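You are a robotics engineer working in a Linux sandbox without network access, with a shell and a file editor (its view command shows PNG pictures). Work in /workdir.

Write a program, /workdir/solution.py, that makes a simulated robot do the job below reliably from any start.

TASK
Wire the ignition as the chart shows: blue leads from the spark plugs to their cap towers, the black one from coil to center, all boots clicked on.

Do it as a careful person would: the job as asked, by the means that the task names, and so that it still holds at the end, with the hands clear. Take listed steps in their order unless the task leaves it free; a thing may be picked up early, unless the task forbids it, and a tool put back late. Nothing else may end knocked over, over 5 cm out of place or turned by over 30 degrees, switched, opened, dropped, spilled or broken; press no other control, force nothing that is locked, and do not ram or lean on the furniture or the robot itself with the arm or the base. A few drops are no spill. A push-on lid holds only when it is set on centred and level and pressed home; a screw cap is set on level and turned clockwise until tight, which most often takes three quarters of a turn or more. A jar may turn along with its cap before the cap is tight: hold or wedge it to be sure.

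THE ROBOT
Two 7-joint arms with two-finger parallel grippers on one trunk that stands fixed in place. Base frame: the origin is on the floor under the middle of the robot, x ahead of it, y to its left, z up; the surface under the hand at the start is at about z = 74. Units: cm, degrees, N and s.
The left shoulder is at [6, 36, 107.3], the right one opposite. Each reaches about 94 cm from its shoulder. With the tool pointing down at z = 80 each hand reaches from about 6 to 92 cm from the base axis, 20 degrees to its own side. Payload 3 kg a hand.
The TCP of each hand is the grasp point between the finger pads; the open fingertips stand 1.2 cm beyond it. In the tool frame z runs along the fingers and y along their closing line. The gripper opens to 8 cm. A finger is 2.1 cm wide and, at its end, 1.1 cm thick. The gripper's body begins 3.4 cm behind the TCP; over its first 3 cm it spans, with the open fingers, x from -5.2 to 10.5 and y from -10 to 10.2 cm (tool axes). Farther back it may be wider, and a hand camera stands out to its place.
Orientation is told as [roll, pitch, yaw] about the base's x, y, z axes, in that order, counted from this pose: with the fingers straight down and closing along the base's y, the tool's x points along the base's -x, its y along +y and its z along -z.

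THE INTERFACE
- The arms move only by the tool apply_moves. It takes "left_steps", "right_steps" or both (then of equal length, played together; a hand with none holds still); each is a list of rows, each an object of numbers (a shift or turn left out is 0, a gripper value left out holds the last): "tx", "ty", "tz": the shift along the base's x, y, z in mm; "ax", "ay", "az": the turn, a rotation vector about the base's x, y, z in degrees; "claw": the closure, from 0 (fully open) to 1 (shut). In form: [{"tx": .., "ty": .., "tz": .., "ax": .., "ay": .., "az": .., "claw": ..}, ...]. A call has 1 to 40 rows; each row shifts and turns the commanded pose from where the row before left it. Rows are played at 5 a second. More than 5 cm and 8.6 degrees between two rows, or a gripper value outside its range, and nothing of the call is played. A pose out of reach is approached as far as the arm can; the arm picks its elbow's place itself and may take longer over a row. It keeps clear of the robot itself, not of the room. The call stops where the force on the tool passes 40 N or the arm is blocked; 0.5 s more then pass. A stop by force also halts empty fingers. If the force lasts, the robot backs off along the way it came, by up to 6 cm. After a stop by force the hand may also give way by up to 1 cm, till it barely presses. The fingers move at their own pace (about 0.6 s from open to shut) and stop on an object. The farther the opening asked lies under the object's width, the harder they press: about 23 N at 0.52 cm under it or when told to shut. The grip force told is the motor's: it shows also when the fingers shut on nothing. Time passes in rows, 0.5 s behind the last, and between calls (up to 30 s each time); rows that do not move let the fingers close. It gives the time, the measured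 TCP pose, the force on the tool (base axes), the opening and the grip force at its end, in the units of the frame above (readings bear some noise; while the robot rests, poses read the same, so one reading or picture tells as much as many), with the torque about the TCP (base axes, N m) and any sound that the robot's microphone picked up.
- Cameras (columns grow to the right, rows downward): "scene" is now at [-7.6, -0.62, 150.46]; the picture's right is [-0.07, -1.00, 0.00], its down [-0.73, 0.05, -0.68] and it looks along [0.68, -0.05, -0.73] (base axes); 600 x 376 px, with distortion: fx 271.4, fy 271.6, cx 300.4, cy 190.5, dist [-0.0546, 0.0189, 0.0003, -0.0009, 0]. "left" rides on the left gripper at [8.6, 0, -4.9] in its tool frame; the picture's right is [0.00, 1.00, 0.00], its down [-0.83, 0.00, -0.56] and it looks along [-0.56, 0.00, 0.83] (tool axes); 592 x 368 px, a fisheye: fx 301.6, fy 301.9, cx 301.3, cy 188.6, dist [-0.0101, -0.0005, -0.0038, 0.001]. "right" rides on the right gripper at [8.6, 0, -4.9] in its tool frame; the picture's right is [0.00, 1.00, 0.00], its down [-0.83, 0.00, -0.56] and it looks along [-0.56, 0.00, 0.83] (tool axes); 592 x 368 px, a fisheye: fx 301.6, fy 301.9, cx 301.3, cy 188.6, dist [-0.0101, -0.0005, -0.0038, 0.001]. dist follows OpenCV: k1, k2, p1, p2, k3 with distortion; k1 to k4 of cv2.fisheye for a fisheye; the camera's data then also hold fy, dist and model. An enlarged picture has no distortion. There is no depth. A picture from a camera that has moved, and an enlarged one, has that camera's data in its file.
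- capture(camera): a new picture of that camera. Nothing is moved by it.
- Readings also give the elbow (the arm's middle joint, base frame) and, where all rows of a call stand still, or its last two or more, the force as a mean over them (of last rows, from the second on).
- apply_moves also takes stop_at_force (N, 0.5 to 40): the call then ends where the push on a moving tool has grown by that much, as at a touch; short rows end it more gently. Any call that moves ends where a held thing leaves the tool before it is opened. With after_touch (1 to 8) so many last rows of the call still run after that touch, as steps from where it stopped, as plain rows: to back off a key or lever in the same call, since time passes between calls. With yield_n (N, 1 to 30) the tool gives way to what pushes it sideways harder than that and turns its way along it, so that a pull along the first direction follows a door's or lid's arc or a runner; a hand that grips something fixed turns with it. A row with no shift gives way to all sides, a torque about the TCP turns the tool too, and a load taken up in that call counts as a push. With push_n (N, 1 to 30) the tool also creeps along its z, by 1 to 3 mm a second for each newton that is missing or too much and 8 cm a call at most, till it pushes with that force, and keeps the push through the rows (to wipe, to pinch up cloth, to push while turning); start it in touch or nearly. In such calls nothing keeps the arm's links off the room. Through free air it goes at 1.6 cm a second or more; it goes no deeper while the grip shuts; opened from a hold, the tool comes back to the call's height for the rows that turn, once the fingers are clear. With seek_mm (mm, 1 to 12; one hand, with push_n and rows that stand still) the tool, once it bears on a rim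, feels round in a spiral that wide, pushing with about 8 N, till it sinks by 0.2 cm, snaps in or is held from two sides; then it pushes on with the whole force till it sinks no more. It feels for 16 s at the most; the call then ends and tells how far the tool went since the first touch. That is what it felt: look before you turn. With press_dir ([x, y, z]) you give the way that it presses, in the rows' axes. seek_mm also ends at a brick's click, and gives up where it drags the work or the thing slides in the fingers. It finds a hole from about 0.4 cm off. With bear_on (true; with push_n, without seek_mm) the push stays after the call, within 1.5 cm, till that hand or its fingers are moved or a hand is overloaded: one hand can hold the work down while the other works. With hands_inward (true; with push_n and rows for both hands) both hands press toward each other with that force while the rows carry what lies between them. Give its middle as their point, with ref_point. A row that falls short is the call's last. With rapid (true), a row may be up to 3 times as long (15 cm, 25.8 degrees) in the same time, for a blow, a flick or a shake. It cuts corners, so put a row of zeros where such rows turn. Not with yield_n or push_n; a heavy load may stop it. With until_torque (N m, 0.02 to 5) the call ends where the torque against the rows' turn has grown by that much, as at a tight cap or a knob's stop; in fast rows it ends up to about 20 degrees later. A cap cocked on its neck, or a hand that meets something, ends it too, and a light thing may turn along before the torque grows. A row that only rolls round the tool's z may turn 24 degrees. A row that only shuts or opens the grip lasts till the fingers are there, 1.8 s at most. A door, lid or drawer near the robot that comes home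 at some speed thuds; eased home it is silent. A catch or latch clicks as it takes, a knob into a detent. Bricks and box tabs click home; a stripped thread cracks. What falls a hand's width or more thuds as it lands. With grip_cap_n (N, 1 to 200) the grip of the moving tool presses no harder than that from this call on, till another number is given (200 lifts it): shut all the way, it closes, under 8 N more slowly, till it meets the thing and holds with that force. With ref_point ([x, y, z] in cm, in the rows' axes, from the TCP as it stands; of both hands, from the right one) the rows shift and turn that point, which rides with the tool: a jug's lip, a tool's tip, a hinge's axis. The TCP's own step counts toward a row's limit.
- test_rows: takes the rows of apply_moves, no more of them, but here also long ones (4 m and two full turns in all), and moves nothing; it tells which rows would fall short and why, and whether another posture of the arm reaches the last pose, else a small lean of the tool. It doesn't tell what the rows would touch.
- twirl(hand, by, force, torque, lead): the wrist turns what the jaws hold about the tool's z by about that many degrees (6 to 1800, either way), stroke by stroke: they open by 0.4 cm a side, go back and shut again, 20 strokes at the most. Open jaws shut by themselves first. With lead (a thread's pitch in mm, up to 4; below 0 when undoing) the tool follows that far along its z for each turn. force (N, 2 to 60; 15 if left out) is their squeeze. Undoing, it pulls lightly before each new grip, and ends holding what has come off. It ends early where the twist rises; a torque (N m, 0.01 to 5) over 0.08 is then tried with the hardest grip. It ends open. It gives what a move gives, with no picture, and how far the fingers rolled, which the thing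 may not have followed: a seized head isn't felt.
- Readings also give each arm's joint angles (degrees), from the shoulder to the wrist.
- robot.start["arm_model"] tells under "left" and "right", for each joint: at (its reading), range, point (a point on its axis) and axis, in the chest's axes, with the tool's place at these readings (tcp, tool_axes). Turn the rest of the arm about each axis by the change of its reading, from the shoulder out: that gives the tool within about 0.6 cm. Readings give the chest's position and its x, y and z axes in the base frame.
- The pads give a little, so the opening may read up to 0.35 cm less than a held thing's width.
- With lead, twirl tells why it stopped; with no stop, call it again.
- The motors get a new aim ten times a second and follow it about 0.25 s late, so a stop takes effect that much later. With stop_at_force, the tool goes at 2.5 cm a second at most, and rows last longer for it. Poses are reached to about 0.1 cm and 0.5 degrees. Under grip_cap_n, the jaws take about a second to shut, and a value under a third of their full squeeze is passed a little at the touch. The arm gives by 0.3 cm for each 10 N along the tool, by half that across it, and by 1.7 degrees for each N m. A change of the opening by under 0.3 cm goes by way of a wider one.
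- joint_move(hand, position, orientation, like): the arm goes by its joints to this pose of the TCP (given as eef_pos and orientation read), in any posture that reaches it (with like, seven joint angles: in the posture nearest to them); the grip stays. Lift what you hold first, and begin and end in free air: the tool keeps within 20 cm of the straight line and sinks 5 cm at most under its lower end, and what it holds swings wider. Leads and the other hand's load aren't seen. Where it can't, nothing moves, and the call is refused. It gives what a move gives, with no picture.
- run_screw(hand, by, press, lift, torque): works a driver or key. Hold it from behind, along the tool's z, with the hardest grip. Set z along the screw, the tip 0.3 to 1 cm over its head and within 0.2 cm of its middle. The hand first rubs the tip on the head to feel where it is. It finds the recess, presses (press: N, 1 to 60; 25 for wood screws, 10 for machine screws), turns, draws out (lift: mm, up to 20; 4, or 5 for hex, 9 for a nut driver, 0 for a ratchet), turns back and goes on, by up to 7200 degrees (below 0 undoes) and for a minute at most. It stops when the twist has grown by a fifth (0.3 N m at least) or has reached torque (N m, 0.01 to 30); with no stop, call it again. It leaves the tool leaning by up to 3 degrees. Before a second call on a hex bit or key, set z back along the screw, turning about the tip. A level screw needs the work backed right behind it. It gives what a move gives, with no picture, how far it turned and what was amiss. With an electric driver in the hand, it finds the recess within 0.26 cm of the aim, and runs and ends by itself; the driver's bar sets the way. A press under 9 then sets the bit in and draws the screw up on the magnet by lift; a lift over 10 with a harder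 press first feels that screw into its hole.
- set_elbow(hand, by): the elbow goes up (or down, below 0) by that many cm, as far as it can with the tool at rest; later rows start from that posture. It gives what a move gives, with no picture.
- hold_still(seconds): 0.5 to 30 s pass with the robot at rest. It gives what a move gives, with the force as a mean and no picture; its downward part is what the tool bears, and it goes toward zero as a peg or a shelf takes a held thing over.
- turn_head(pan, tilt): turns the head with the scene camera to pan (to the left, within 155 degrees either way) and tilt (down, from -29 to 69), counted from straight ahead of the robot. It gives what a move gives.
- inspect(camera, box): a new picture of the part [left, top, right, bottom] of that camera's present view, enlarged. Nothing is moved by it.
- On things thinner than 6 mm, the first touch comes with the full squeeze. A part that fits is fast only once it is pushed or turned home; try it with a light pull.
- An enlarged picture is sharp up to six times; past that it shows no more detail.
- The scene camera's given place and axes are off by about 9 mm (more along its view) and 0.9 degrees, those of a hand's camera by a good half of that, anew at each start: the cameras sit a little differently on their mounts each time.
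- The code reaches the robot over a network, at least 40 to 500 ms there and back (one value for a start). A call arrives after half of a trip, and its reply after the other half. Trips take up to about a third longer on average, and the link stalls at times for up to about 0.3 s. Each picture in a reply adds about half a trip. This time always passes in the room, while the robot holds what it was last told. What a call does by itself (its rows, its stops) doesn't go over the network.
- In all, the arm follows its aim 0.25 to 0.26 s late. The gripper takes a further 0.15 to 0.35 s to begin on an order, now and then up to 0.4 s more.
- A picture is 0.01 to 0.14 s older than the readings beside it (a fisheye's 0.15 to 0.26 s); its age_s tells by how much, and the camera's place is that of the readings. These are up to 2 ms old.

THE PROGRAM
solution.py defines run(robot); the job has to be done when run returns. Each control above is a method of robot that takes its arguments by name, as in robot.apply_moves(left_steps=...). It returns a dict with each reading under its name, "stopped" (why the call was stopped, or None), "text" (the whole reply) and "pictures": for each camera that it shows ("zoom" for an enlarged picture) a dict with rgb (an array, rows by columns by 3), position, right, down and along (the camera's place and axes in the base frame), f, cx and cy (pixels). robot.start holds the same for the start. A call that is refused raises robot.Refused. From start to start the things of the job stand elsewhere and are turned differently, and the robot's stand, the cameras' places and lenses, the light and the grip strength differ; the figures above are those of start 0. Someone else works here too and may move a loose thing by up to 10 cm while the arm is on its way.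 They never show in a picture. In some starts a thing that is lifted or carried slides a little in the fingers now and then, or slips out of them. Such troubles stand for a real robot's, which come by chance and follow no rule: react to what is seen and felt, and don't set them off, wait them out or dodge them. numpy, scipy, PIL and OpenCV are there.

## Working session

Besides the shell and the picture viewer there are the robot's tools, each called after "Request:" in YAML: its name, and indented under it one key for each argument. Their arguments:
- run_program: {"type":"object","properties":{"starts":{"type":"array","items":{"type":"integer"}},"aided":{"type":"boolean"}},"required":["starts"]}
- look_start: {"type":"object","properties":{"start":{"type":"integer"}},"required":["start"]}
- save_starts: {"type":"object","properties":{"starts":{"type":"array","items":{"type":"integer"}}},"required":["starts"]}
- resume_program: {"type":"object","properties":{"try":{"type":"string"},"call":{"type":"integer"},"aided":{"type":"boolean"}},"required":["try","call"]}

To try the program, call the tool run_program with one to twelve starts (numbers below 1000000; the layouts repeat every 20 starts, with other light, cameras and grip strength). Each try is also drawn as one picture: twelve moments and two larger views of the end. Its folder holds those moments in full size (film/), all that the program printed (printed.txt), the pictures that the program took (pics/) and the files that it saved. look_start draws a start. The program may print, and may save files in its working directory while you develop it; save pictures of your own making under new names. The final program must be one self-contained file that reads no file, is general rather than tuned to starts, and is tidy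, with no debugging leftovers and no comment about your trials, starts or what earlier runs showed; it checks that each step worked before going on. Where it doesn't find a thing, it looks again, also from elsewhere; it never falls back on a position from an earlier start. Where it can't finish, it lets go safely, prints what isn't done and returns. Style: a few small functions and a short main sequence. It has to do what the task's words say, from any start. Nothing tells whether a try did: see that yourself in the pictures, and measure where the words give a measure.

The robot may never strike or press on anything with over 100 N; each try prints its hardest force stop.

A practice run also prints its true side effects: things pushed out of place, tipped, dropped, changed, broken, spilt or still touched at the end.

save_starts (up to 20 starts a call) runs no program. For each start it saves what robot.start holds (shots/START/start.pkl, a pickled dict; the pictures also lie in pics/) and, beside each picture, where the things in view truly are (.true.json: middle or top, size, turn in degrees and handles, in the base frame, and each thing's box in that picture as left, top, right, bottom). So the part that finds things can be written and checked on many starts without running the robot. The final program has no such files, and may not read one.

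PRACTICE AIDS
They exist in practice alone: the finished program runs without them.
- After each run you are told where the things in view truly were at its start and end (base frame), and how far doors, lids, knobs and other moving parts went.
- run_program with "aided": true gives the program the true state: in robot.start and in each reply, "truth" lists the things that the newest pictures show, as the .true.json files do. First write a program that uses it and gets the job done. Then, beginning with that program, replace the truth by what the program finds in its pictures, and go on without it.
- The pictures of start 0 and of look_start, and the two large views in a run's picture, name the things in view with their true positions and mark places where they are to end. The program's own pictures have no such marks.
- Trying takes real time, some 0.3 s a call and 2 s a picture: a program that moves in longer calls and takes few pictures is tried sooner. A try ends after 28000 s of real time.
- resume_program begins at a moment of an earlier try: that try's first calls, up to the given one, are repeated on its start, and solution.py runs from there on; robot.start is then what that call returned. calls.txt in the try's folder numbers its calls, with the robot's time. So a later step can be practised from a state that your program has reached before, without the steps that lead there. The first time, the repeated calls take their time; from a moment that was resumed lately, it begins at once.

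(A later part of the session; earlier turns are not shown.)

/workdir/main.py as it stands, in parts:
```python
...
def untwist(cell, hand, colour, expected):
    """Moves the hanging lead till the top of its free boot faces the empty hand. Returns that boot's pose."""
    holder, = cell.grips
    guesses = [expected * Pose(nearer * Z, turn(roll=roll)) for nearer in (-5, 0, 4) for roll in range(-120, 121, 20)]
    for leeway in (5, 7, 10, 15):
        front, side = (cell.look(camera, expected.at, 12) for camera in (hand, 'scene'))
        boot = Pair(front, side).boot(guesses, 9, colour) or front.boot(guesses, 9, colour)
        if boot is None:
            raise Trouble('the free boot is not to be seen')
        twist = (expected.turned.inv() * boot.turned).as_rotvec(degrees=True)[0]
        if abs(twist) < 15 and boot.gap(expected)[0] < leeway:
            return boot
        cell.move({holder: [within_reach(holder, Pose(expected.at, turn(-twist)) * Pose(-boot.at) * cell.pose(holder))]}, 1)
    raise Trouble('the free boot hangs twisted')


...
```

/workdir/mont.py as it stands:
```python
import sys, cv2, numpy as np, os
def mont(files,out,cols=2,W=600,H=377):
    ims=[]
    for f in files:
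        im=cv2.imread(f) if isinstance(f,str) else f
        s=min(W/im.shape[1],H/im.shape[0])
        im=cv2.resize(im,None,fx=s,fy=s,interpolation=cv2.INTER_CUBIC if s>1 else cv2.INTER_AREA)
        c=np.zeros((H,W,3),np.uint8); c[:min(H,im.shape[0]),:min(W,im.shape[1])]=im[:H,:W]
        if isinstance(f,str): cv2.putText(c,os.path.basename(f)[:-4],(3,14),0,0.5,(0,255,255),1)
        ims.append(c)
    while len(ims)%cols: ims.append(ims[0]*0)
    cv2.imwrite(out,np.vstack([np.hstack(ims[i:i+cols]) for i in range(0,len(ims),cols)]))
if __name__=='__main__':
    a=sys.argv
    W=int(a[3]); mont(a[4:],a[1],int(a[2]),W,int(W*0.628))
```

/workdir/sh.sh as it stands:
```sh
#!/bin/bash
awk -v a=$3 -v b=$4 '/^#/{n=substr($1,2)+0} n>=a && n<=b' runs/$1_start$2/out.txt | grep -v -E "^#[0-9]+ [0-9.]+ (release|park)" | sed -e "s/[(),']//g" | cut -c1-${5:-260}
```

Request:
run_program:
  starts: [20,21,22,23,24,25,26,27,28,29]

```text
start 20: the program ran to its end; ended at 1903 s after 887 calls; force stops 1, the hardest at 40 N; side effects: spark lead is still touched; picture: runs/043_start20/film.png
truly, at the start (base frame, cm): blue spark lead middle [64.0, 16.5, 75.6]; blue lead boot middle [80.4, 16.5, 76.3], turned 180.0 degrees; blue lead boot middle [47.6, 16.5, 76.3], turned 0.0 degrees; blue spark lead middle [64.0, 21.3, 75.6]; blue lead boot middle [80.4, 21.3, 76.3], turned 180.0 degrees; blue lead boot middle [47.6, 21.3, 76.3], turned 0.0 degrees; blue spark lead middle [64.0, 26.1, 75.6]; blue lead boot middle [80.4, 26.1, 76.3], turned 180.0 degrees; blue lead boot middle [47.6, 26.1, 76.3], turned 0.0 degrees; blue spark lead middle [64.0, 30.9, 75.6]; blue lead boot middle [80.4, 30.9, 76.3], turned 180.0 degrees; blue lead boot middle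 [47.6, 30.9, 76.3], turned 0.0 degrees; blue spark lead middle [64.0, -33.8, 75.6]; blue lead boot middle [80.4, -33.8, 76.3], turned 180.0 degrees; blue lead boot middle [47.6, -33.8, 76.3], turned 0.0 degrees; blue spark lead middle [64.0, -38.6, 75.6]
truly, at the end (base frame, cm): blue spark lead middle [84.4, -45.9, 75.0]; blue lead boot middle [84.4, -57.9, 74.9], turned 69.0 degrees; blue lead boot middle [78.4, -48.5, 75.0], turned 81.0 degrees; blue spark lead middle [63.7, -0.9, 85.3]; blue lead boot middle [69.3, 0.6, 87.1], turned 105.0 degrees; blue lead boot middle [56.0, -11.5, 82.0], turned 35.0 degrees; blue spark lead middle [69.0, -16.9, 85.3]; blue lead boot middle [56.1, -16.4, 81.9], turned 9.0 degrees; blue lead boot middle [73.9, -8.1, 87.1], turned -80.0 degrees; blue spark lead middle [66.7, 4.8, 84.4]; blue lead boot middle [73.7, -1.9, 87.1], turned 101.0 degrees; blue lead boot middle [56.0, -2.2, 82.0], turned 44.0 degrees; blue spark lead middle [64.1, -34.2, 75.6]; blue lead boot middle [80.5, -33.8, 76.3], turned -178.0 degrees; blue lead boot middle [47.7, -33.9, 76.3], turned -3.0 degrees; blue spark lead middle [64.0, -38.6, 75.5]
Not done: lead 2, lead 1, lead 4, coil lead, the last check

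start 21: the program ran to its end; ended at 1120 s after 577 calls; force stops 0; side effects: none; picture: runs/043_start21/film.png
truly, at the start (base frame, cm): blue spark lead middle [64.0, 16.5, 75.6]; blue lead boot middle [80.4, 16.5, 76.3], turned -180.0 degrees; blue lead boot middle [47.6, 16.5, 76.3], turned 0.0 degrees; blue spark lead middle [64.0, 21.3, 75.6]; blue lead boot middle [80.4, 21.3, 76.3], turned -180.0 degrees; blue lead boot middle [47.6, 21.3, 76.3], turned 0.0 degrees; blue spark lead middle [64.0, 26.1, 75.6]; blue lead boot middle [80.4, 26.1, 76.3], turned -180.0 degrees; blue lead boot middle [47.6, 26.1, 76.3], turned 0.0 degrees; blue spark lead middle [64.0, 30.9, 75.6]; blue lead boot middle [80.4, 30.9, 76.3], turned -180.0 degrees; blue lead boot middle [47.6, 30.9, 76.3], turned 0.0 degrees; blue spark lead middle [64.0, -33.8, 75.6]; blue lead boot middle [80.4, -33.8, 76.3], turned -180.0 degrees; blue lead boot middle [47.6, -33.8, 76.3], turned 0.0 degrees; blue spark lead middle [64.0, -38.6, 75.6]
truly, at the end (base frame, cm): blue spark lead middle [63.9, 16.8, 75.6]; blue lead boot middle [80.3, 16.6, 76.3], turned 177.0 degrees; blue lead boot middle [47.5, 16.5, 76.3], turned 1.0 degrees; blue spark lead middle [57.9, 18.5, 76.3]; blue lead boot middle [74.0, 21.3, 75.7], turned -170.0 degrees; blue lead boot middle [42.4, 15.8, 76.2], turned 9.0 degrees; blue spark lead middle [68.9, -16.4, 85.4]; blue lead boot middle [56.1, -16.4, 81.9], turned 9.0 degrees; blue lead boot middle [73.9, -8.1, 87.1], turned -81.0 degrees; blue spark lead middle [67.8, 2.4, 85.1]; blue lead boot middle [56.1, -2.5, 81.9], turned 21.0 degrees; blue lead boot middle [73.7, -1.9, 87.1], turned 104.0 degrees; blue spark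 lead middle [64.0, -33.8, 75.6]; blue lead boot middle [80.4, -33.8, 76.3], turned 180.0 degrees; blue lead boot middle [47.7, -33.8, 76.3], turned 0.0 degrees; blue spark lead middle [64.0, -38.6, 75.6]
gave up

start 22: the program ran to its end; ended at 1272 s after 772 calls; force stops 0; side effects: spark lead b is still touched; picture: runs/043_start22/film.png
truly, at the start (base frame, cm): blue spark lead middle [64.0, 16.5, 75.6]; blue lead boot middle [80.4, 16.5, 76.3], turned -180.0 degrees; blue lead boot middle [47.6, 16.5, 76.3], turned 0.0 degrees; blue spark lead middle [64.0, 21.3, 75.6]; blue lead boot middle [80.4, 21.3, 76.3], turned -180.0 degrees; blue lead boot middle [47.6, 21.3, 76.3], turned 0.0 degrees; blue spark lead middle [64.0, 26.1, 75.6]; blue lead boot middle [80.4, 26.1, 76.3], turned -180.0 degrees; blue lead boot middle [47.6, 26.1, 76.3], turned 0.0 degrees; blue spark lead middle [64.0, 30.9, 75.6]; blue lead boot middle [80.4, 30.9, 76.3], turned -180.0 degrees; blue lead boot middle [47.6, 30.9, 76.3], turned 0.0 degrees; blue spark lead middle [64.0, -33.8, 75.6]; blue lead boot middle [80.4, -33.8, 76.3], turned -180.0 degrees; blue lead boot middle [47.6, -33.8, 76.3], turned 0.0 degrees; blue spark lead middle [64.0, -38.6, 75.6]
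truly, at the end (base frame, cm): blue lead boot middle [55.8, 1.4, 82.0], turned -51.0 degrees; blue lead boot middle [56.2, -16.4, 82.0], turned 7.0 degrees; blue lead boot middle [73.9, -8.1, 87.1], turned -80.0 degrees; blue lead boot middle [73.5, -1.9, 87.1], turned 118.0 degrees; blue lead boot middle [56.0, -3.1, 82.1], turned -40.0 degrees; blue spark lead middle [83.2, 35.7, 74.7]; blue lead boot middle [72.9, 32.4, 74.9], turned 1.0 degrees; blue lead boot middle [79.0, 35.2, 75.3], turned 44.0 degrees; blue spark lead middle [65.5, 7.5, 85.0]; blue lead boot middle [56.1, 6.7, 81.9], turned 18.0 degrees; coil lead middle [61.5, -29.0, 75.8]; black lead boot middle [75.4, -29.0, 76.3], turned -180.0 degrees; black lead boot middle [47.6, -29.0, 76.3], turned 0.0 degrees
Not done: lead 4, coil lead, the last check

start 23: the program ran to its end; ended at 1332 s after 740 calls; force stops 0; side effects: none; picture: runs/043_start23/film.png
truly, at the start (base frame, cm): blue spark lead middle [64.0, 16.5, 75.6]; blue lead boot middle [80.4, 16.5, 76.3], turned 180.0 degrees; blue lead boot middle [47.6, 16.5, 76.3], turned 0.0 degrees; blue spark lead middle [64.0, 21.3, 75.6]; blue lead boot middle [80.4, 21.3, 76.3], turned 180.0 degrees; blue lead boot middle [47.6, 21.3, 76.3], turned 0.0 degrees; blue spark lead middle [64.0, 26.1, 75.6]; blue lead boot middle [80.4, 26.1, 76.3], turned 180.0 degrees; blue lead boot middle [47.6, 26.1, 76.3], turned 0.0 degrees; blue spark lead middle [64.0, 30.9, 75.6]; blue lead boot middle [80.4, 30.9, 76.3], turned 180.0 degrees; blue lead boot middle [47.6, 30.9, 76.3], turned 0.0 degrees; blue spark lead middle [64.0, -33.8, 75.6]; blue lead boot middle [80.4, -33.8, 76.3], turned 180.0 degrees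; blue lead boot middle [47.6, -33.8, 76.3], turned 0.0 degrees; blue spark lead middle [64.0, -38.6, 75.6]
truly, at the end (base frame, cm): blue spark lead middle [63.4, -9.0, 83.9]; blue lead boot middle [56.1, 1.6, 81.9], turned -25.0 degrees; blue lead boot middle [69.3, -10.6, 87.1], turned -106.0 degrees; blue spark lead middle [63.3, -0.3, 83.5]; blue lead boot middle [69.3, 0.6, 87.1], turned 104.0 degrees; blue lead boot middle [56.0, -11.5, 81.9], turned 36.0 degrees; blue spark lead middle [69.1, -17.1, 85.0]; blue lead boot middle [56.1, -16.4, 81.9], turned 8.0 degrees; blue lead boot middle [74.0, -8.1, 87.1], turned -79.0 degrees; blue spark lead middle [67.2, 3.8, 83.0]; blue lead boot middle [73.7, -1.9, 87.1], turned 102.0 degrees; blue lead boot middle [56.1, -2.4, 81.9], turned 25.0 degrees; blue spark lead middle [62.1, -14.1, 84.5]; blue lead boot middle [65.0, -8.1, 87.1], turned -105.0 degrees; blue lead boot middle [56.1, -7.5, 81.9], turned -21.0 degrees; blue spark lead middle [62.9, 7.6, 86.4]
All seven leads are clicked on.

start 24: the program ran to its end; ended at 730 s after 491 calls; force stops 0; side effects: none; picture: runs/043_start24/film.png
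truly, at the start (base frame, cm): blue spark lead middle [64.0, 16.5, 75.6]; blue lead boot middle [80.4, 16.5, 76.3], turned 180.0 degrees; blue lead boot middle [47.6, 16.5, 76.3], turned 0.0 degrees; blue spark lead middle [64.0, 21.3, 75.6]; blue lead boot middle [80.4, 21.3, 76.3], turned 180.0 degrees; blue lead boot middle [47.6, 21.3, 76.3], turned 0.0 degrees; blue spark lead middle [64.0, 26.1, 75.6]; blue lead boot middle [80.4, 26.1, 76.3], turned 180.0 degrees; blue lead boot middle [47.6, 26.1, 76.3], turned 0.0 degrees; blue spark lead middle [64.0, 30.9, 75.6]; blue lead boot middle [80.4, 30.9, 76.3], turned 180.0 degrees; blue lead boot middle [47.6, 30.9, 76.3], turned 0.0 degrees; blue spark lead middle [64.0, -33.8, 75.6]; blue lead boot middle [80.4, -33.8, 76.3], turned 180.0 degrees; blue lead boot middle [47.6, -33.8, 76.3], turned 0.0 degrees; blue spark lead middle [64.0, -38.6, 75.6]
truly, at the end (base frame, cm): blue spark lead middle [64.0, 16.5, 75.6]; blue lead boot middle [80.4, 16.5, 76.3], turned 180.0 degrees; blue lead boot middle [47.6, 16.5, 76.3], turned 0.0 degrees; blue spark lead middle [74.7, -12.9, 83.3]; blue lead boot middle [80.8, -18.6, 75.6], turned 92.0 degrees; blue lead boot middle [66.1, -14.9, 77.0], turned 54.0 degrees; blue spark lead middle [69.0, -17.1, 85.0]; blue lead boot middle [56.1, -16.4, 81.9], turned 9.0 degrees; blue lead boot middle [73.9, -8.1, 87.1], turned -81.0 degrees; blue spark lead middle [66.7, 3.8, 84.5]; blue lead boot middle [73.7, -1.9, 87.1], turned 104.0 degrees; blue lead boot middle [56.1, -2.5, 82.0], turned 21.0 degrees; blue spark lead middle [64.0, -33.8, 75.6]; blue lead boot middle [80.4, -33.8, 76.3], turned 180.0 degrees; blue lead boot middle [47.6, -33.8, 76.3], turned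 0.0 degrees; blue spark lead middle [64.0, -38.5, 75.6]
gave up

start 25: the program ran to its end; ended at 695 s after 533 calls; force stops 0; side effects: none; picture: runs/043_start25/film.png
truly, at the start (base frame, cm): blue spark lead middle [64.0, 16.5, 75.6]; blue lead boot middle [80.4, 16.5, 76.3], turned -180.0 degrees; blue lead boot middle [47.6, 16.5, 76.3], turned 0.0 degrees; blue spark lead middle [64.0, 21.3, 75.6]; blue lead boot middle [80.4, 21.3, 76.3], turned -180.0 degrees; blue lead boot middle [47.6, 21.3, 76.3], turned 0.0 degrees; blue spark lead middle [64.0, 26.1, 75.6]; blue lead boot middle [80.4, 26.1, 76.3], turned -180.0 degrees; blue lead boot middle [47.6, 26.1, 76.3], turned 0.0 degrees; blue spark lead middle [64.0, 30.9, 75.6]; blue lead boot middle [80.4, 30.9, 76.3], turned -180.0 degrees; blue lead boot middle [47.6, 30.9, 76.3], turned 0.0 degrees; blue spark lead middle [64.0, -33.8, 75.6]; blue lead boot middle [80.4, -33.8, 76.3], turned -180.0 degrees; blue lead boot middle [47.6, -33.8, 76.3], turned 0.0 degrees; blue spark lead middle [64.0, -38.6, 75.6]
truly, at the end (base frame, cm): blue spark lead middle [63.3, -8.9, 84.4]; blue lead boot middle [56.0, 1.7, 82.0], turned -23.0 degrees; blue lead boot middle [69.3, -10.6, 87.1], turned -105.0 degrees; blue spark lead middle [63.2, -0.2, 83.8]; blue lead boot middle [69.4, 0.6, 87.1], turned 104.0 degrees; blue lead boot middle [56.0, -11.5, 82.0], turned 34.0 degrees; blue spark lead middle [69.0, -17.0, 85.2]; blue lead boot middle [56.1, -16.4, 81.9], turned 8.0 degrees; blue lead boot middle [73.9, -8.1, 87.1], turned -81.0 degrees; blue spark lead middle [67.4, 3.5, 83.0]; blue lead boot middle [73.8, -1.9, 87.1], turned 100.0 degrees; blue lead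 boot middle [56.1, -2.5, 81.9], turned 21.0 degrees; blue spark lead middle [64.0, -33.8, 75.6]; blue lead boot middle [80.4, -33.8, 76.3], turned -180.0 degrees; blue lead boot middle [47.6, -33.8, 76.3], turned 0.0 degrees; blue spark lead middle [68.2, 4.5, 82.0]
gave up

start 26: the program ran to its end; ended at 1086 s after 676 calls; force stops 0; side effects: none; picture: runs/043_start26/film.png
truly, at the start (base frame, cm): blue spark lead middle [64.0, 16.5, 75.6]; blue lead boot middle [80.4, 16.5, 76.3], turned 180.0 degrees; blue lead boot middle [47.6, 16.5, 76.3], turned 0.0 degrees; blue spark lead middle [64.0, 21.3, 75.6]; blue lead boot middle [80.4, 21.3, 76.3], turned 180.0 degrees; blue lead boot middle [47.6, 21.3, 76.3], turned 0.0 degrees; blue spark lead middle [64.0, 26.1, 75.6]; blue lead boot middle [80.4, 26.1, 76.3], turned 180.0 degrees; blue lead boot middle [47.6, 26.1, 76.3], turned 0.0 degrees; blue spark lead middle [64.0, 30.9, 75.6]; blue lead boot middle [80.4, 30.9, 76.3], turned 180.0 degrees; blue lead boot middle [47.6, 30.9, 76.3], turned 0.0 degrees; blue spark lead middle [64.0, -33.8, 75.6]; blue lead boot middle [80.4, -33.8, 76.3], turned 180.0 degrees; blue lead boot middle [47.6, -33.8, 76.3], turned 0.0 degrees; blue spark lead middle [64.0, -38.6, 75.6]
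truly, at the end (base frame, cm): blue spark lead middle [64.0, 16.5, 75.6]; blue lead boot middle [80.4, 16.5, 76.3], turned 180.0 degrees; blue lead boot middle [47.6, 16.5, 76.3], turned 0.0 degrees; blue spark lead middle [82.9, -48.6, 74.6]; blue lead boot middle [75.1, -47.9, 74.9], turned -62.0 degrees; blue lead boot middle [77.6, -44.3, 75.2], turned 1.0 degrees; blue spark lead middle [69.5, -15.7, 85.4]; blue lead boot middle [74.0, -8.1, 87.1], turned -78.0 degrees; blue lead boot middle [56.1, -16.3, 82.2], turned 16.0 degrees; blue spark lead middle [64.6, 3.7, 86.4]; blue lead boot middle [73.5, -2.0, 87.2], turned 127.0 degrees; blue lead boot middle [56.1, -2.4, 82.0], turned 23.0 degrees; blue spark lead middle [64.0, -33.8, 75.6]; blue lead boot middle [80.4, -33.8, 76.3], turned 180.0 degrees; blue lead boot middle [47.6, -33.7, 76.3], turned -1.0 degrees; blue spark lead middle [63.9, -37.2, 74.6]
Not done: lead 5, lead 2, lead 1, lead 4, coil lead, the last check

start 27: the program ran to its end; ended at 1364 s after 764 calls; force stops 0; side effects: spark lead is still touched; picture: runs/043_start27/film.png
truly, at the start (base frame, cm): blue spark lead middle [64.0, 16.5, 75.6]; blue lead boot middle [80.4, 16.5, 76.3], turned -180.0 degrees; blue lead boot middle [47.6, 16.5, 76.3], turned 0.0 degrees; blue spark lead middle [64.0, 21.3, 75.6]; blue lead boot middle [80.4, 21.3, 76.3], turned -180.0 degrees; blue lead boot middle [47.6, 21.3, 76.3], turned 0.0 degrees; blue spark lead middle [64.0, 26.1, 75.6]; blue lead boot middle [80.4, 26.1, 76.3], turned -180.0 degrees; blue lead boot middle [47.6, 26.1, 76.3], turned 0.0 degrees; blue spark lead middle [64.0, 30.9, 75.6]; blue lead boot middle [80.4, 30.9, 76.3], turned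 -180.0 degrees; blue lead boot middle [47.6, 30.9, 76.3], turned 0.0 degrees; blue spark lead middle [64.0, -33.8, 75.6]; blue lead boot middle [80.4, -33.8, 76.3], turned -180.0 degrees; blue lead boot middle [47.6, -33.8, 76.3], turned 0.0 degrees; blue spark lead middle [64.0, -38.6, 75.6]
truly, at the end (base frame, cm): blue spark lead middle [63.9, 16.4, 75.6]; blue lead boot middle [80.3, 16.5, 76.3], turned -178.0 degrees; blue lead boot middle [47.5, 16.5, 76.3], turned 0.0 degrees; blue spark lead middle [62.7, -0.3, 84.2]; blue lead boot middle [69.3, 0.6, 87.1], turned 104.0 degrees; blue lead boot middle [56.0, -11.5, 82.0], turned 35.0 degrees; blue spark lead middle [69.0, -16.8, 85.2]; blue lead boot middle [56.1, -16.5, 81.9], turned 8.0 degrees; blue lead boot middle [74.0, -8.1, 87.1], turned -79.0 degrees; blue spark lead middle [66.3, 4.1, 84.4]; blue lead boot middle [73.7, -1.9, 87.1], turned 102.0 degrees; blue lead boot middle [56.1, -2.4, 81.9], turned 23.0 degrees; blue spark lead middle [64.0, -33.8, 75.6]; blue lead boot middle [80.4, -33.8, 76.3], turned -180.0 degrees; blue lead boot middle [47.6, -33.8, 76.3], turned 0.0 degrees; blue spark lead middle [64.0, -38.6, 75.6]
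gave up

start 28: the program ran to its end; ended at 1545 s after 1031 calls; force stops 0; side effects: spark lead is still touched; spark lead is still touched; picture: runs/043_start28/film.png
truly, at the start (base frame, cm): blue spark lead middle [64.0, 16.5, 75.6]; blue lead boot middle [80.4, 16.5, 76.3], turned 180.0 degrees; blue lead boot middle [47.6, 16.5, 76.3], turned 0.0 degrees; blue spark lead middle [64.0, 21.3, 75.6]; blue lead boot middle [80.4, 21.3, 76.3], turned 180.0 degrees; blue lead boot middle [47.6, 21.3, 76.3], turned 0.0 degrees; blue spark lead middle [64.0, 26.1, 75.6]; blue lead boot middle [80.4, 26.1, 76.3], turned 180.0 degrees; blue lead boot middle [47.6, 26.1, 76.3], turned 0.0 degrees; blue spark lead middle [64.0, 30.9, 75.6]; blue lead boot middle [80.4, 30.9, 76.3], turned 180.0 degrees; blue lead boot middle [47.6, 30.9, 76.3], turned 0.0 degrees; blue spark lead middle [64.0, -33.8, 75.6]; blue lead boot middle [80.4, -33.8, 76.3], turned 180.0 degrees; blue lead boot middle [47.6, -33.8, 76.3], turned 0.0 degrees; blue spark lead middle [64.0, -38.6, 75.6]
truly, at the end (base frame, cm): blue spark lead middle [61.5, -10.6, 85.8]; blue lead boot middle [56.2, -7.4, 81.9], turned -6.0 degrees; blue lead boot middle [65.4, -8.0, 87.2], turned -67.0 degrees; blue spark lead middle [63.0, -0.4, 84.2]; blue lead boot middle [69.3, 0.6, 87.1], turned 105.0 degrees; blue lead boot middle [56.0, -11.5, 82.0], turned 34.0 degrees; blue spark lead middle [68.7, -16.2, 85.2]; blue lead boot middle [56.0, -16.3, 82.2], turned 24.0 degrees; blue lead boot middle [73.9, -8.1, 87.1], turned -80.0 degrees; blue spark lead middle [67.2, 3.4, 83.7]; blue lead boot middle [56.1, -2.5, 82.1], turned 15.0 degrees; blue lead boot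 middle [73.8, -1.9, 87.1], turned 97.0 degrees; blue spark lead middle [64.3, -8.0, 84.2]; blue lead boot middle [66.3, 5.1, 81.5], turned -85.0 degrees; blue lead boot middle [54.4, -14.7, 79.2], turned 21.0 degrees; blue spark lead middle [65.7, 7.5, 84.9]
gave up

start 29: the program ran to its end; ended at 488 s after 362 calls; force stops 0; side effects: none; picture: runs/043_start29/film.png
truly, at the start (base frame, cm): blue spark lead middle [64.0, 16.5, 75.6]; blue lead boot middle [80.4, 16.5, 76.3], turned 180.0 degrees; blue lead boot middle [47.6, 16.5, 76.3], turned 0.0 degrees; blue spark lead middle [64.0, 21.3, 75.6]; blue lead boot middle [80.4, 21.3, 76.3], turned 180.0 degrees; blue lead boot middle [47.6, 21.3, 76.3], turned 0.0 degrees; blue spark lead middle [64.0, 26.1, 75.6]; blue lead boot middle [80.4, 26.1, 76.3], turned 180.0 degrees; blue lead boot middle [47.6, 26.1, 76.3], turned 0.0 degrees; blue spark lead middle [64.0, 30.9, 75.6]; blue lead boot middle [80.4, 30.9, 76.3], turned 180.0 degrees; blue lead boot middle [47.6, 30.9, 76.3], turned 0.0 degrees; blue spark lead middle [64.0, -33.8, 75.6]; blue lead boot middle [80.4, -33.8, 76.3], turned 180.0 degrees; blue lead boot middle [47.6, -33.8, 76.3], turned 0.0 degrees; blue spark lead middle [64.0, -38.6, 75.6]
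truly, at the end (base frame, cm): blue spark lead middle [64.1, 17.7, 74.5]; blue lead boot middle [80.3, 18.6, 75.4], turned -177.0 degrees; blue lead boot middle [47.8, 18.6, 75.4], turned -3.0 degrees; blue spark lead middle [64.0, 21.3, 75.6]; blue lead boot middle [80.4, 21.4, 76.3], turned -179.0 degrees; blue lead boot middle [47.6, 21.4, 76.3], turned -1.0 degrees; blue spark lead middle [64.0, 26.1, 75.6]; blue lead boot middle [80.4, 26.1, 76.3], turned 180.0 degrees; blue lead boot middle [47.6, 26.1, 76.3], turned 0.0 degrees; blue spark lead middle [74.7, 7.8, 77.9]; blue lead boot middle [63.7, 5.3, 76.8], turned -8.0 degrees; blue lead boot middle [72.5, 17.8, 75.5], turned -45.0 degrees; blue spark lead middle [64.0, -33.8, 75.6]; blue lead boot middle [80.4, -33.8, 76.3], turned 180.0 degrees; blue lead boot middle [47.6, -33.8, 76.3], turned 0.0 degrees; blue spark lead middle [64.0, -38.6, 75.6]
gave up
```

```bash
cd /workdir && cp main.py solution.py; for s in 20 21 22 23 24 25 26 27 28 29; do echo == $s; grep -E "LEAD|FAULT|PRINT|pop|LAID|PINCH|SIDE|Trace|Error" runs/043_start$s/out.txt | sed -e "s/[(),']//g" -e 's/^LEAD \(lead .\|coil\).*/LEAD \1/' -e 's/PRINT [a-z]* [a-z0-9]*: //' -e 's/^#\([0-9]*\).*pop/pop\1/' -e 's/PINCHES \([0-9]*\) [0-9]* [0-9]* \([0-9]*\).*/P\1:\2/' -e 's/the free boot is not to be seen/NOFREE/' -e 's/the \(left\|right\) hand lost its boot/lost/' -e 's/the .* hand needs a better grip/regrip/' -e 's/stopped in row.*/STOP/' -e 's/FAULT \([a-z0-9]*\).*/F\1/'| cut -c1-45 | tr -s ' ' | tr '\n' '|'; echo; done
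```

```text
== 20
SIDE TEST 2| P113:1274| LAID OUT|LEAD lead 3|LEAD lead 6|LEAD lead 5|Ffit1|lost|Flift|lost| P367:234| LAID OUT|regrip|LEAD lead 2|Ffit1|lost|Flift|lost| P586:231| LAID OUT|the free boot hangs twisted|the free boot hangs twisted|the free boot hangs twisted|the free boot hangs twisted| LAID OUT|regrip|NOFREE|STOP|STOP|STOP|STOP|STOP|STOP|STOP|STOP|STOP|STOP|STOP|STOP|STOP|STOP|STOP|STOP| LAID OUT|PRINT Stopped: lead 2 cannot be fitted|PRINT Not done: lead 2 lead 1 lead 4 coil lea|
== 21
SIDE TEST 0| P113:1127| LAID OUT|LEAD lead 3|Ffit1|lost|Flift|lost| P237:67| LAID OUT|regrip|LEAD lead 6|Ffit1|lost|Flift|lost| P463:92| LAID OUT|regrip|
== 22
LEAD lead 3|LEAD lead 6|LEAD lead 5|LEAD lead 2|LEAD lead 1|Ffit1|lost|Flift|lost| P429:133| LAID OUT|regrip|LEAD lead 4|Ffit1|lost|Flift|lost| P640:8| LAID OUT|regrip|STOP|STOP|STOP|STOP|STOP|STOP|STOP|STOP|STOP|STOP|STOP|STOP|STOP|STOP|STOP|STOP|STOP|STOP|STOP|STOP|STOP| LAID OUT|PRINT Stopped: lead 4 cannot be fitted|PRINT Not done: lead 4 coil lead the last che|
== 23
LEAD lead 3|LEAD lead 6|LEAD lead 5|LEAD lead 2|LEAD lead 1|LEAD lead 4|LEAD coil|Ffit1|lost|Flift|lost| P559:405| LAID OUT|regrip|PRINT All seven leads are clicked on.|
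== 24
SIDE TEST 2| P113:1481| LAID OUT|LEAD lead 3|LEAD lead 6|LEAD lead 5|Ffit2|lost|pop329|Flift|lost| P387:0|no blue cable lies in the open| P436:0|no blue cable lies in the open| P488:0|no blue cable lies in the open|
== 25
LEAD lead 3|LEAD lead 6|LEAD lead 5|LEAD lead 2|LEAD lead 1|Ffit1|lost|Flift|lost| P429:0|no blue cable lies in the open| P481:0|no blue cable lies in the open| P533:0|no blue cable lies in the open|
== 26
SIDE TEST 2| P113:1276| LAID OUT|LEAD lead 3|LEAD lead 6|lost|regrip|LEAD lead 5|Ffit1|lost|Flift|lost| P420:412|STOP| P484:454| LAID OUT|STOP|STOP|STOP|STOP|STOP|STOP|STOP|STOP|STOP|STOP|STOP|a hand fell short of its aim|STOP|STOP|STOP|STOP|STOP|STOP|STOP|STOP|a hand fell short of its aim| LAID OUT|PRINT Stopped: lead 5 cannot be fitted|PRINT Not done: lead 5 lead 2 lead 1 lead 4 c|
== 27
SIDE TEST 1| P113:2122|PRINT side STOP|LEAD lead 3|LEAD lead 6|Ffit1|lost|Flift|lost| P299:6| LAID OUT|regrip|LEAD lead 5|Ffit2|lost|pop487|Flift|lost| P545:154| LAID OUT|the boot is not where it was| P628:1670| LAID OUT|the boot is not where it was|regrip|
== 28
LEAD lead 3|lost|regrip|LEAD lead 6|LEAD lead 5|LEAD lead 2|LEAD lead 1|LEAD lead 4|Ffit1|lost|Flift|lost| P547:622|STOP| P612:164|STOP| P676:76|pop681|pop685| LAID OUT|lost| P764:586|the hand missed the cable| P823:545|the hand missed the cable| P882:528| LAID OUT|the free boot hangs twisted|regrip|lost|
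== 29
SIDE TEST 0| P113:1344| LAID OUT|LEAD lead 3|Ffit1|lost|Flift|lost| P237:17|the hand missed the cable| P296:23|the hand missed the cable| P355:7|the hand missed the cable|
```

```bash
cd /workdir && for s in 20 22 26; do echo == $s; n=$(grep -n -E "PRINT.*stopped in row" runs/043_start$s/out.txt | sed -n "$([ $s = 26 ] && echo 2 || echo 1)p" | cut -d: -f1); sed -n "$((n-14)),$((n+8))p" runs/043_start$s/out.txt | grep -v "release<" | sed -e "s/[(),']//g" | cut -c1-300; done
```

```text
== 20
#831 1786.6 park<park_empty l [52.08 33.8 104.98] [0 0 0] [0 0 0] 5.57 0
#832 1787.9 park<park_empty l [51.99 33.97 105.06] [0 0 0] [0 0 0] 5.57 0
#833 1789.0 park_empty r [58.02 -40.02 133.28] [0 -7 90] [-1 0 0] 1.71 33
#834 1790.0 hang<catch r [58.02 -39.91 133.49] [0 -7 90] [0 0 0] 1.71 33
#836 1797.7 catch l [57.92 -19.03 104.12] [178 -79 91] [-1 2 1] 5.57 0
   FIT 839 free_boot<untwist<catch left score 0.36 [ 57.68 -30.92 110.18] [-140.  -63.  132.] vs guess [ 3.98 -0.33 -2.93] [ 80.2 -25.8  -3.4]  3.5s
   FIT 839 free_boot<untwist<catch left score 0.36 [ 57.69 -30.92 110.16] [-137.  -61.  130.]  4.7s
   FIT 839 free_boot<untwist<catch left score 0.53 [ 57.53 -32.07 111.32] [-170.  -46.  111.] vs guess [ 5.04 -0.48 -4.15] [ 29.3 -40.4  -4.9]  2.1s
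#843 1815.4 untwist<catch r [54.57 -35.33 128.27] [0 -7 61] [0 1 0] 1.71 33
   FIT 846 free_boot<untwist<catch left score 0.36 [ 57.41 -34.3  108.2 ] [-179.  -78.  150.] vs guess [ 1.77 -0.6  -6.16] [60.3 -7.2 -8.2]  2.9s
   FIT 846 free_boot<untwist<catch left score 0.61 [ 58.77 -27.43 105.04] [-179.  -45.   90.]  6.1s
#850 1831.4 catch l [58.68 -22.53 102.74] [-179 -54 90] [0 -1 0] 5.57 0 the left wrist leant on something up to 23 N stopped in row 6 left hand: the arm was blocked hand on something outside; the commanded pose is now the measured one
PRINT lead 2: stopped in row 6 left hand: the arm was blocked hand on something outside; the commanded pose is now the measured one
#852 1833.8 park<park_empty l [58.48 -21.26 102.92] [180 -53 90] [-1 1 0] 5.57 0 the left wrist leant on something up to 35 N stopped in row 3 left hand: the arm was blocked hand on something outside; the commanded pose is now the measured one
PRINT lead 2: stopped in row 3 left hand: the arm was blocked hand on something outside; the commanded pose is now the measured one
#854 1836.1 park<park_empty l [58.47 -19.37 102.6] [179 -53 91] [-1 0 0] 5.57 0 the left wrist leant on something up to 33 N stopped in row 3 left hand: the arm was blocked hand on something outside; the commanded pose is now the measured one
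PRINT lead 2: stopped in row 3 left hand: the arm was blocked hand on something outside; the commanded pose is now the measured one
#856 1838.6 park<park_empty l [58.64 -16.88 101.17] [178 -52 92] [-1 0 -1] 5.57 0 the left wrist leant on something up to 34 N stopped in row 3 left hand: the force on the tool passed its limit at 40 N the readings are from after the stop; the commanded pose is now the measured one
== 22
#702 1155.9 lift<hang<catch l [60.12 -2.17 102.21] [0 -7 -90] [0 0 -1] 1.72 41 r [60.05 -27.97 102.06] [0 -7 90] [0 0 0] 0.99 41
#703 1158.5 spread<hang<catch l [59.97 8.12 124.46] [0 -7 -90] [-1 0 -1] 1.72 41 r [59.98 -18.2 124.59] [0 -7 90] [0 0 0] 0.99 41
#705 1161.0 park_empty<hang<catch l [59.98 8.09 124.46] [0 -7 -90] [0 0 -1] 1.72 41
#707 1165.0 park<park_empty<hang<catch r [52.13 -33.99 104.97] [0 0 0] [1 0 0] 7.99 0
#708 1166.4 park<park_empty<hang<catch r [52.0 -33.99 105.03] [0 0 0] [0 1 0] 7.99 0
#709 1169.1 hang<catch l [58.11 29.92 133.54] [0 -7 -90] [0 -1 -1] 1.72 41
#711 1176.8 catch r [57.92 8.96 104.02] [-180 -79 -90] [0 0 -1] 5.59 0
   FIT 714 free_boot<untwist<catch right score 0.53 [ 57.44  19.4  110.85] [159. -54. -37.] vs guess [ 4.75  0.54 -1.47] [ 29.7 -25.4 -22.9]  3.3s
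#718 1186.0 untwist<catch l [63.82 27.21 128.49] [0 -7 -120] [0 0 1] 1.72 41
   FIT 721 free_boot<untwist<catch right score 0.57 [ 57.87  18.28 105.63] [154. -54. -64.] vs guess [-0.37  0.11  0.  ] [ -0.8 -28.7 -15.7]  5.2s
#725 1198.2 catch r [57.56 14.13 104.24] [158 -48 -70] [0 0 0] 5.59 0 the right wrist leant on something up to 35 N hardest press of base trunk or arm so far: 33 N stopped in row 9 right hand: the arm was blocked hand on something outside; the commanded pose is now the measured one
PRINT lead 4: stopped in row 9 right hand: the arm was blocked hand on something outside; the commanded pose is now the measured one
#727 1200.2 park<park_empty r [57.02 11.38 102.24] [158 -48 -70] [0 0 0] 5.59 0 the right wrist leant on something up to 19 N hardest press of base trunk or arm so far: 33 N stopped in row 3 right hand: the arm was blocked hand on something outside; the commanded pose is now the measured one
PRINT lead 4: stopped in row 3 right hand: the arm was blocked hand on something outside; the commanded pose is now the measured one
#729 1202.1 park<park_empty r [56.68 11.06 102.54] [160 -48 -70] [-1 0 0] 5.59 0 the right wrist leant on something up to 36 N hardest press of base trunk or arm so far: 33 N stopped in row 2 right hand: the arm was blocked hand on something outside; the commanded pose is now the measured one
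PRINT lead 4: stopped in row 2 right hand: the arm was blocked hand on something outside; the commanded pose is now the measured one
#731 1204.0 park<park_empty r [56.15 10.78 102.87] [161 -47 -71] [0 1 0] 5.59 0 the right wrist leant on something up to 37 N hardest press of base trunk or arm so far: 35 N stopped in row 2 right hand: the arm was blocked hand on something outside; the commanded pose is now the measured one
== 26
#519 765.0 draw_up<_draw<pick r [70.45 -43.14 78.31] [0 0 76] [1 1 0] 0.92 39
#520 771.6 hang<catch r [53.9 -33.7 134.3] [0 11 -4] [0 0 -2] 0.93 39
#522 779.5 catch l [63.63 -25.17 104.0] [180 -79 90] [0 0 1] 5.6 0
   FIT 525 free_boot<untwist<catch left score 0.50 [ 58.53 -38.89 111.75] [ 100.  -48. -158.] vs guess [ 5.42 -5.15 -4.88] [ 29.1   8.3 -43. ]  5.4s
#529 790.3 untwist<catch r [62.22 -27.5 128.48] [0 11 -34] [0 0 -1] 0.93 39
   FIT 532 free_boot<untwist<catch left score 0.36 [ 62.63 -34.66 105.96] [-41. -83. -19.] vs guess [-0.06 -1.05 -0.25] [29.3  7.7  4.6]  5.9s
   FIT 532 free_boot<untwist<catch left score 0.34 [ 62.57 -34.43 105.62] [ -3. -89. -52.]  6.3s
   FIT 532 free_boot<untwist<catch left score 0.55 [ 62.48 -35.77 107.  ] [  53.  -52. -106.] vs guess [ 0.9  -1.2  -1.43] [ 34.9  36.1 -23.3]  2.0s
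#536 809.0 untwist<catch r [68.31 -27.52 127.45] [0 11 -68] [-1 0 -1] 0.93 38
   FIT 539 free_boot<untwist<catch left score 0.46 [ 64.74 -35.12 104.19] [ 53. -85. -65.] vs guess [-1.85  1.06 -0.59] [77.6  8.7 -4. ]  6.2s
#543 824.6 untwist<catch r [70.37 -36.18 128.93] [0 11 -152] [0 0 0] 0.93 39
   FIT 546 free_boot<untwist<catch left score 0.46 [ 64.15 -32.75 106.75] [-143.  -46.   36.] vs guess [0.87 0.47 1.6 ] [-14.9 -27.3  32.3]  6.2s
#550 836.0 catch l [64.27 -28.08 103.98] [-141 -52 40] [0 0 0] 5.6 0 the left wrist leant on something up to 15 N stopped in row 12 left hand: the arm was blocked; the commanded pose is now the measured one
PRINT lead 5: stopped in row 12 left hand: the arm was blocked; the commanded pose is now the measured one
#552 837.6 park<park_empty l [64.14 -27.42 103.93] [-142 -52 41] [0 0 1] 5.6 0 the left wrist leant on something up to 23 N stopped in row 2 left hand: the arm was blocked hand on something outside; the commanded pose is now the measured one
PRINT lead 5: stopped in row 2 left hand: the arm was blocked hand on something outside; the commanded pose is now the measured one
#554 839.3 park<park_empty l [63.81 -26.73 103.82] [-142 -52 40] [0 0 0] 5.6 0 the left wrist leant on something up to 27 N stopped in row 2 left hand: the arm was blocked hand on something outside; the commanded pose is now the measured one
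PRINT lead 5: stopped in row 2 left hand: the arm was blocked hand on something outside; the commanded pose is now the measured one
#556 841.0 park<park_empty l [63.27 -25.97 104.38] [-144 -52 41] [0 0 0] 5.6 0 the left wrist leant on something up to 31 N stopped in row 2 left hand: the arm was blocked; the commanded pose is now the measured one
```

```bash
cd /workdir && ./sh.sh 043 29 238 243 200; ./sh.sh 043 29 297 302 200; ./sh.sh 043 29 356 362 200; ./sh.sh 043 27 114 124 200; grep -h -E "leant|hardest press" runs/04[23]*/out.txt | grep -o -E "^#[0-9]+ [0-9.]+ [a-z_<]+" | awk '{print $3}' | sort | uniq -c
python3 - <<'E'
import cv2,glob
from mont import mont
fs=['29/cab_237','29/cab_296','29/cab_355','24/cab_387','25/cab_429','28/cab_547','28/cab_612','28/cab_676']
ims=[]
for f in fs:
    g=sorted(glob.glob('runs/043_start'+f+'.jpg'))
    im=cv2.imread(g[0])[60:660,250:1020].copy(); cv2.putText(im,g[0][14:],(5,30),0,1,(0,255,255),2); ims.append(im)
mont(ims,'m.jpg',4,500,400)
E
```

```text
#239 336.0 pick_cable<lay_out<lay_out l [48.65 18.25 85.56] [0 0 -45] [1 0 1] 1.87 0
#240 339.0 pick_cable<lay_out<lay_out l [48.76 18.48 79.53] [0 0 -45] [-1 0 0] 1.87 0
#241 340.3 pick_cable<lay_out<lay_out l [48.76 18.48 79.52] [0 0 -45] [0 0 0] 0.02 24
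PRINT lead 3: the hand missed the cable
#298 406.6 pick_cable<lay_out<lay_out l [48.8 18.23 85.27] [0 0 -45] [0 0 0] 2.29 0
#299 409.5 pick_cable<lay_out<lay_out l [48.61 18.44 79.83] [0 0 -45] [0 1 0] 2.29 0
#300 410.9 pick_cable<lay_out<lay_out l [48.61 18.45 79.82] [0 0 -45] [0 0 0] 0.01 24
PRINT lead 3: the hand missed the cable
#357 477.6 pick_cable<lay_out<lay_out l [48.62 18.21 85.54] [0 0 -60] [0 -1 -1] 2.3 0
#358 480.6 pick_cable<lay_out<lay_out l [48.83 18.53 79.7] [0 0 -60] [1 -1 0] 2.3 0
#359 481.9 pick_cable<lay_out<lay_out l [48.83 18.53 79.7] [0 0 -60] [0 0 0] 0.0 24
PRINT lead 3: the hand missed the cable
#115 149.7 pick_cable<lay_out<lay_out l [68.3 26.21 81.24] [0 0 0] [-1 0 0] 1.64 0
#116 152.8 pick_cable<lay_out<lay_out l [68.72 26.03 75.46] [0 0 0] [0 0 0] 1.64 0
#117 154.4 pick_cable<lay_out<lay_out l [68.71 26.04 75.45] [0 0 0] [0 0 0] 0.62 26
#118 156.4 draw_up<_draw<pick_cable<lay_out<lay_out l [68.83 26.1 78.43] [0 0 0] [0 0 -1] 0.62 26
#122 161.5 pick_cable<lay_out<lay_out l [68.8 26.29 82.54] [0 0 0] [8 -1 -7] 0.62 26
PRINT side stopped in row 7 left hand: the force on the tool changed by as much as was asked; the commanded pose now lies on the rows line as far along as the tool got
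LEAD lead 3 [55.43 -2.7  82.91] [73.76 -2.47 88.01]
      6 catch
      1 grab<catch
      1 hang<catch
      6 lay_out<lay_out
      4 park
      6 park<lay_out<lay_out
     55 park<park_empty
      1 park_empty
      1 release<catch
      3 release<park
      3 release<park<lay_out<lay_out
     47 release<park<park_empty
      3 untwist<catch
```

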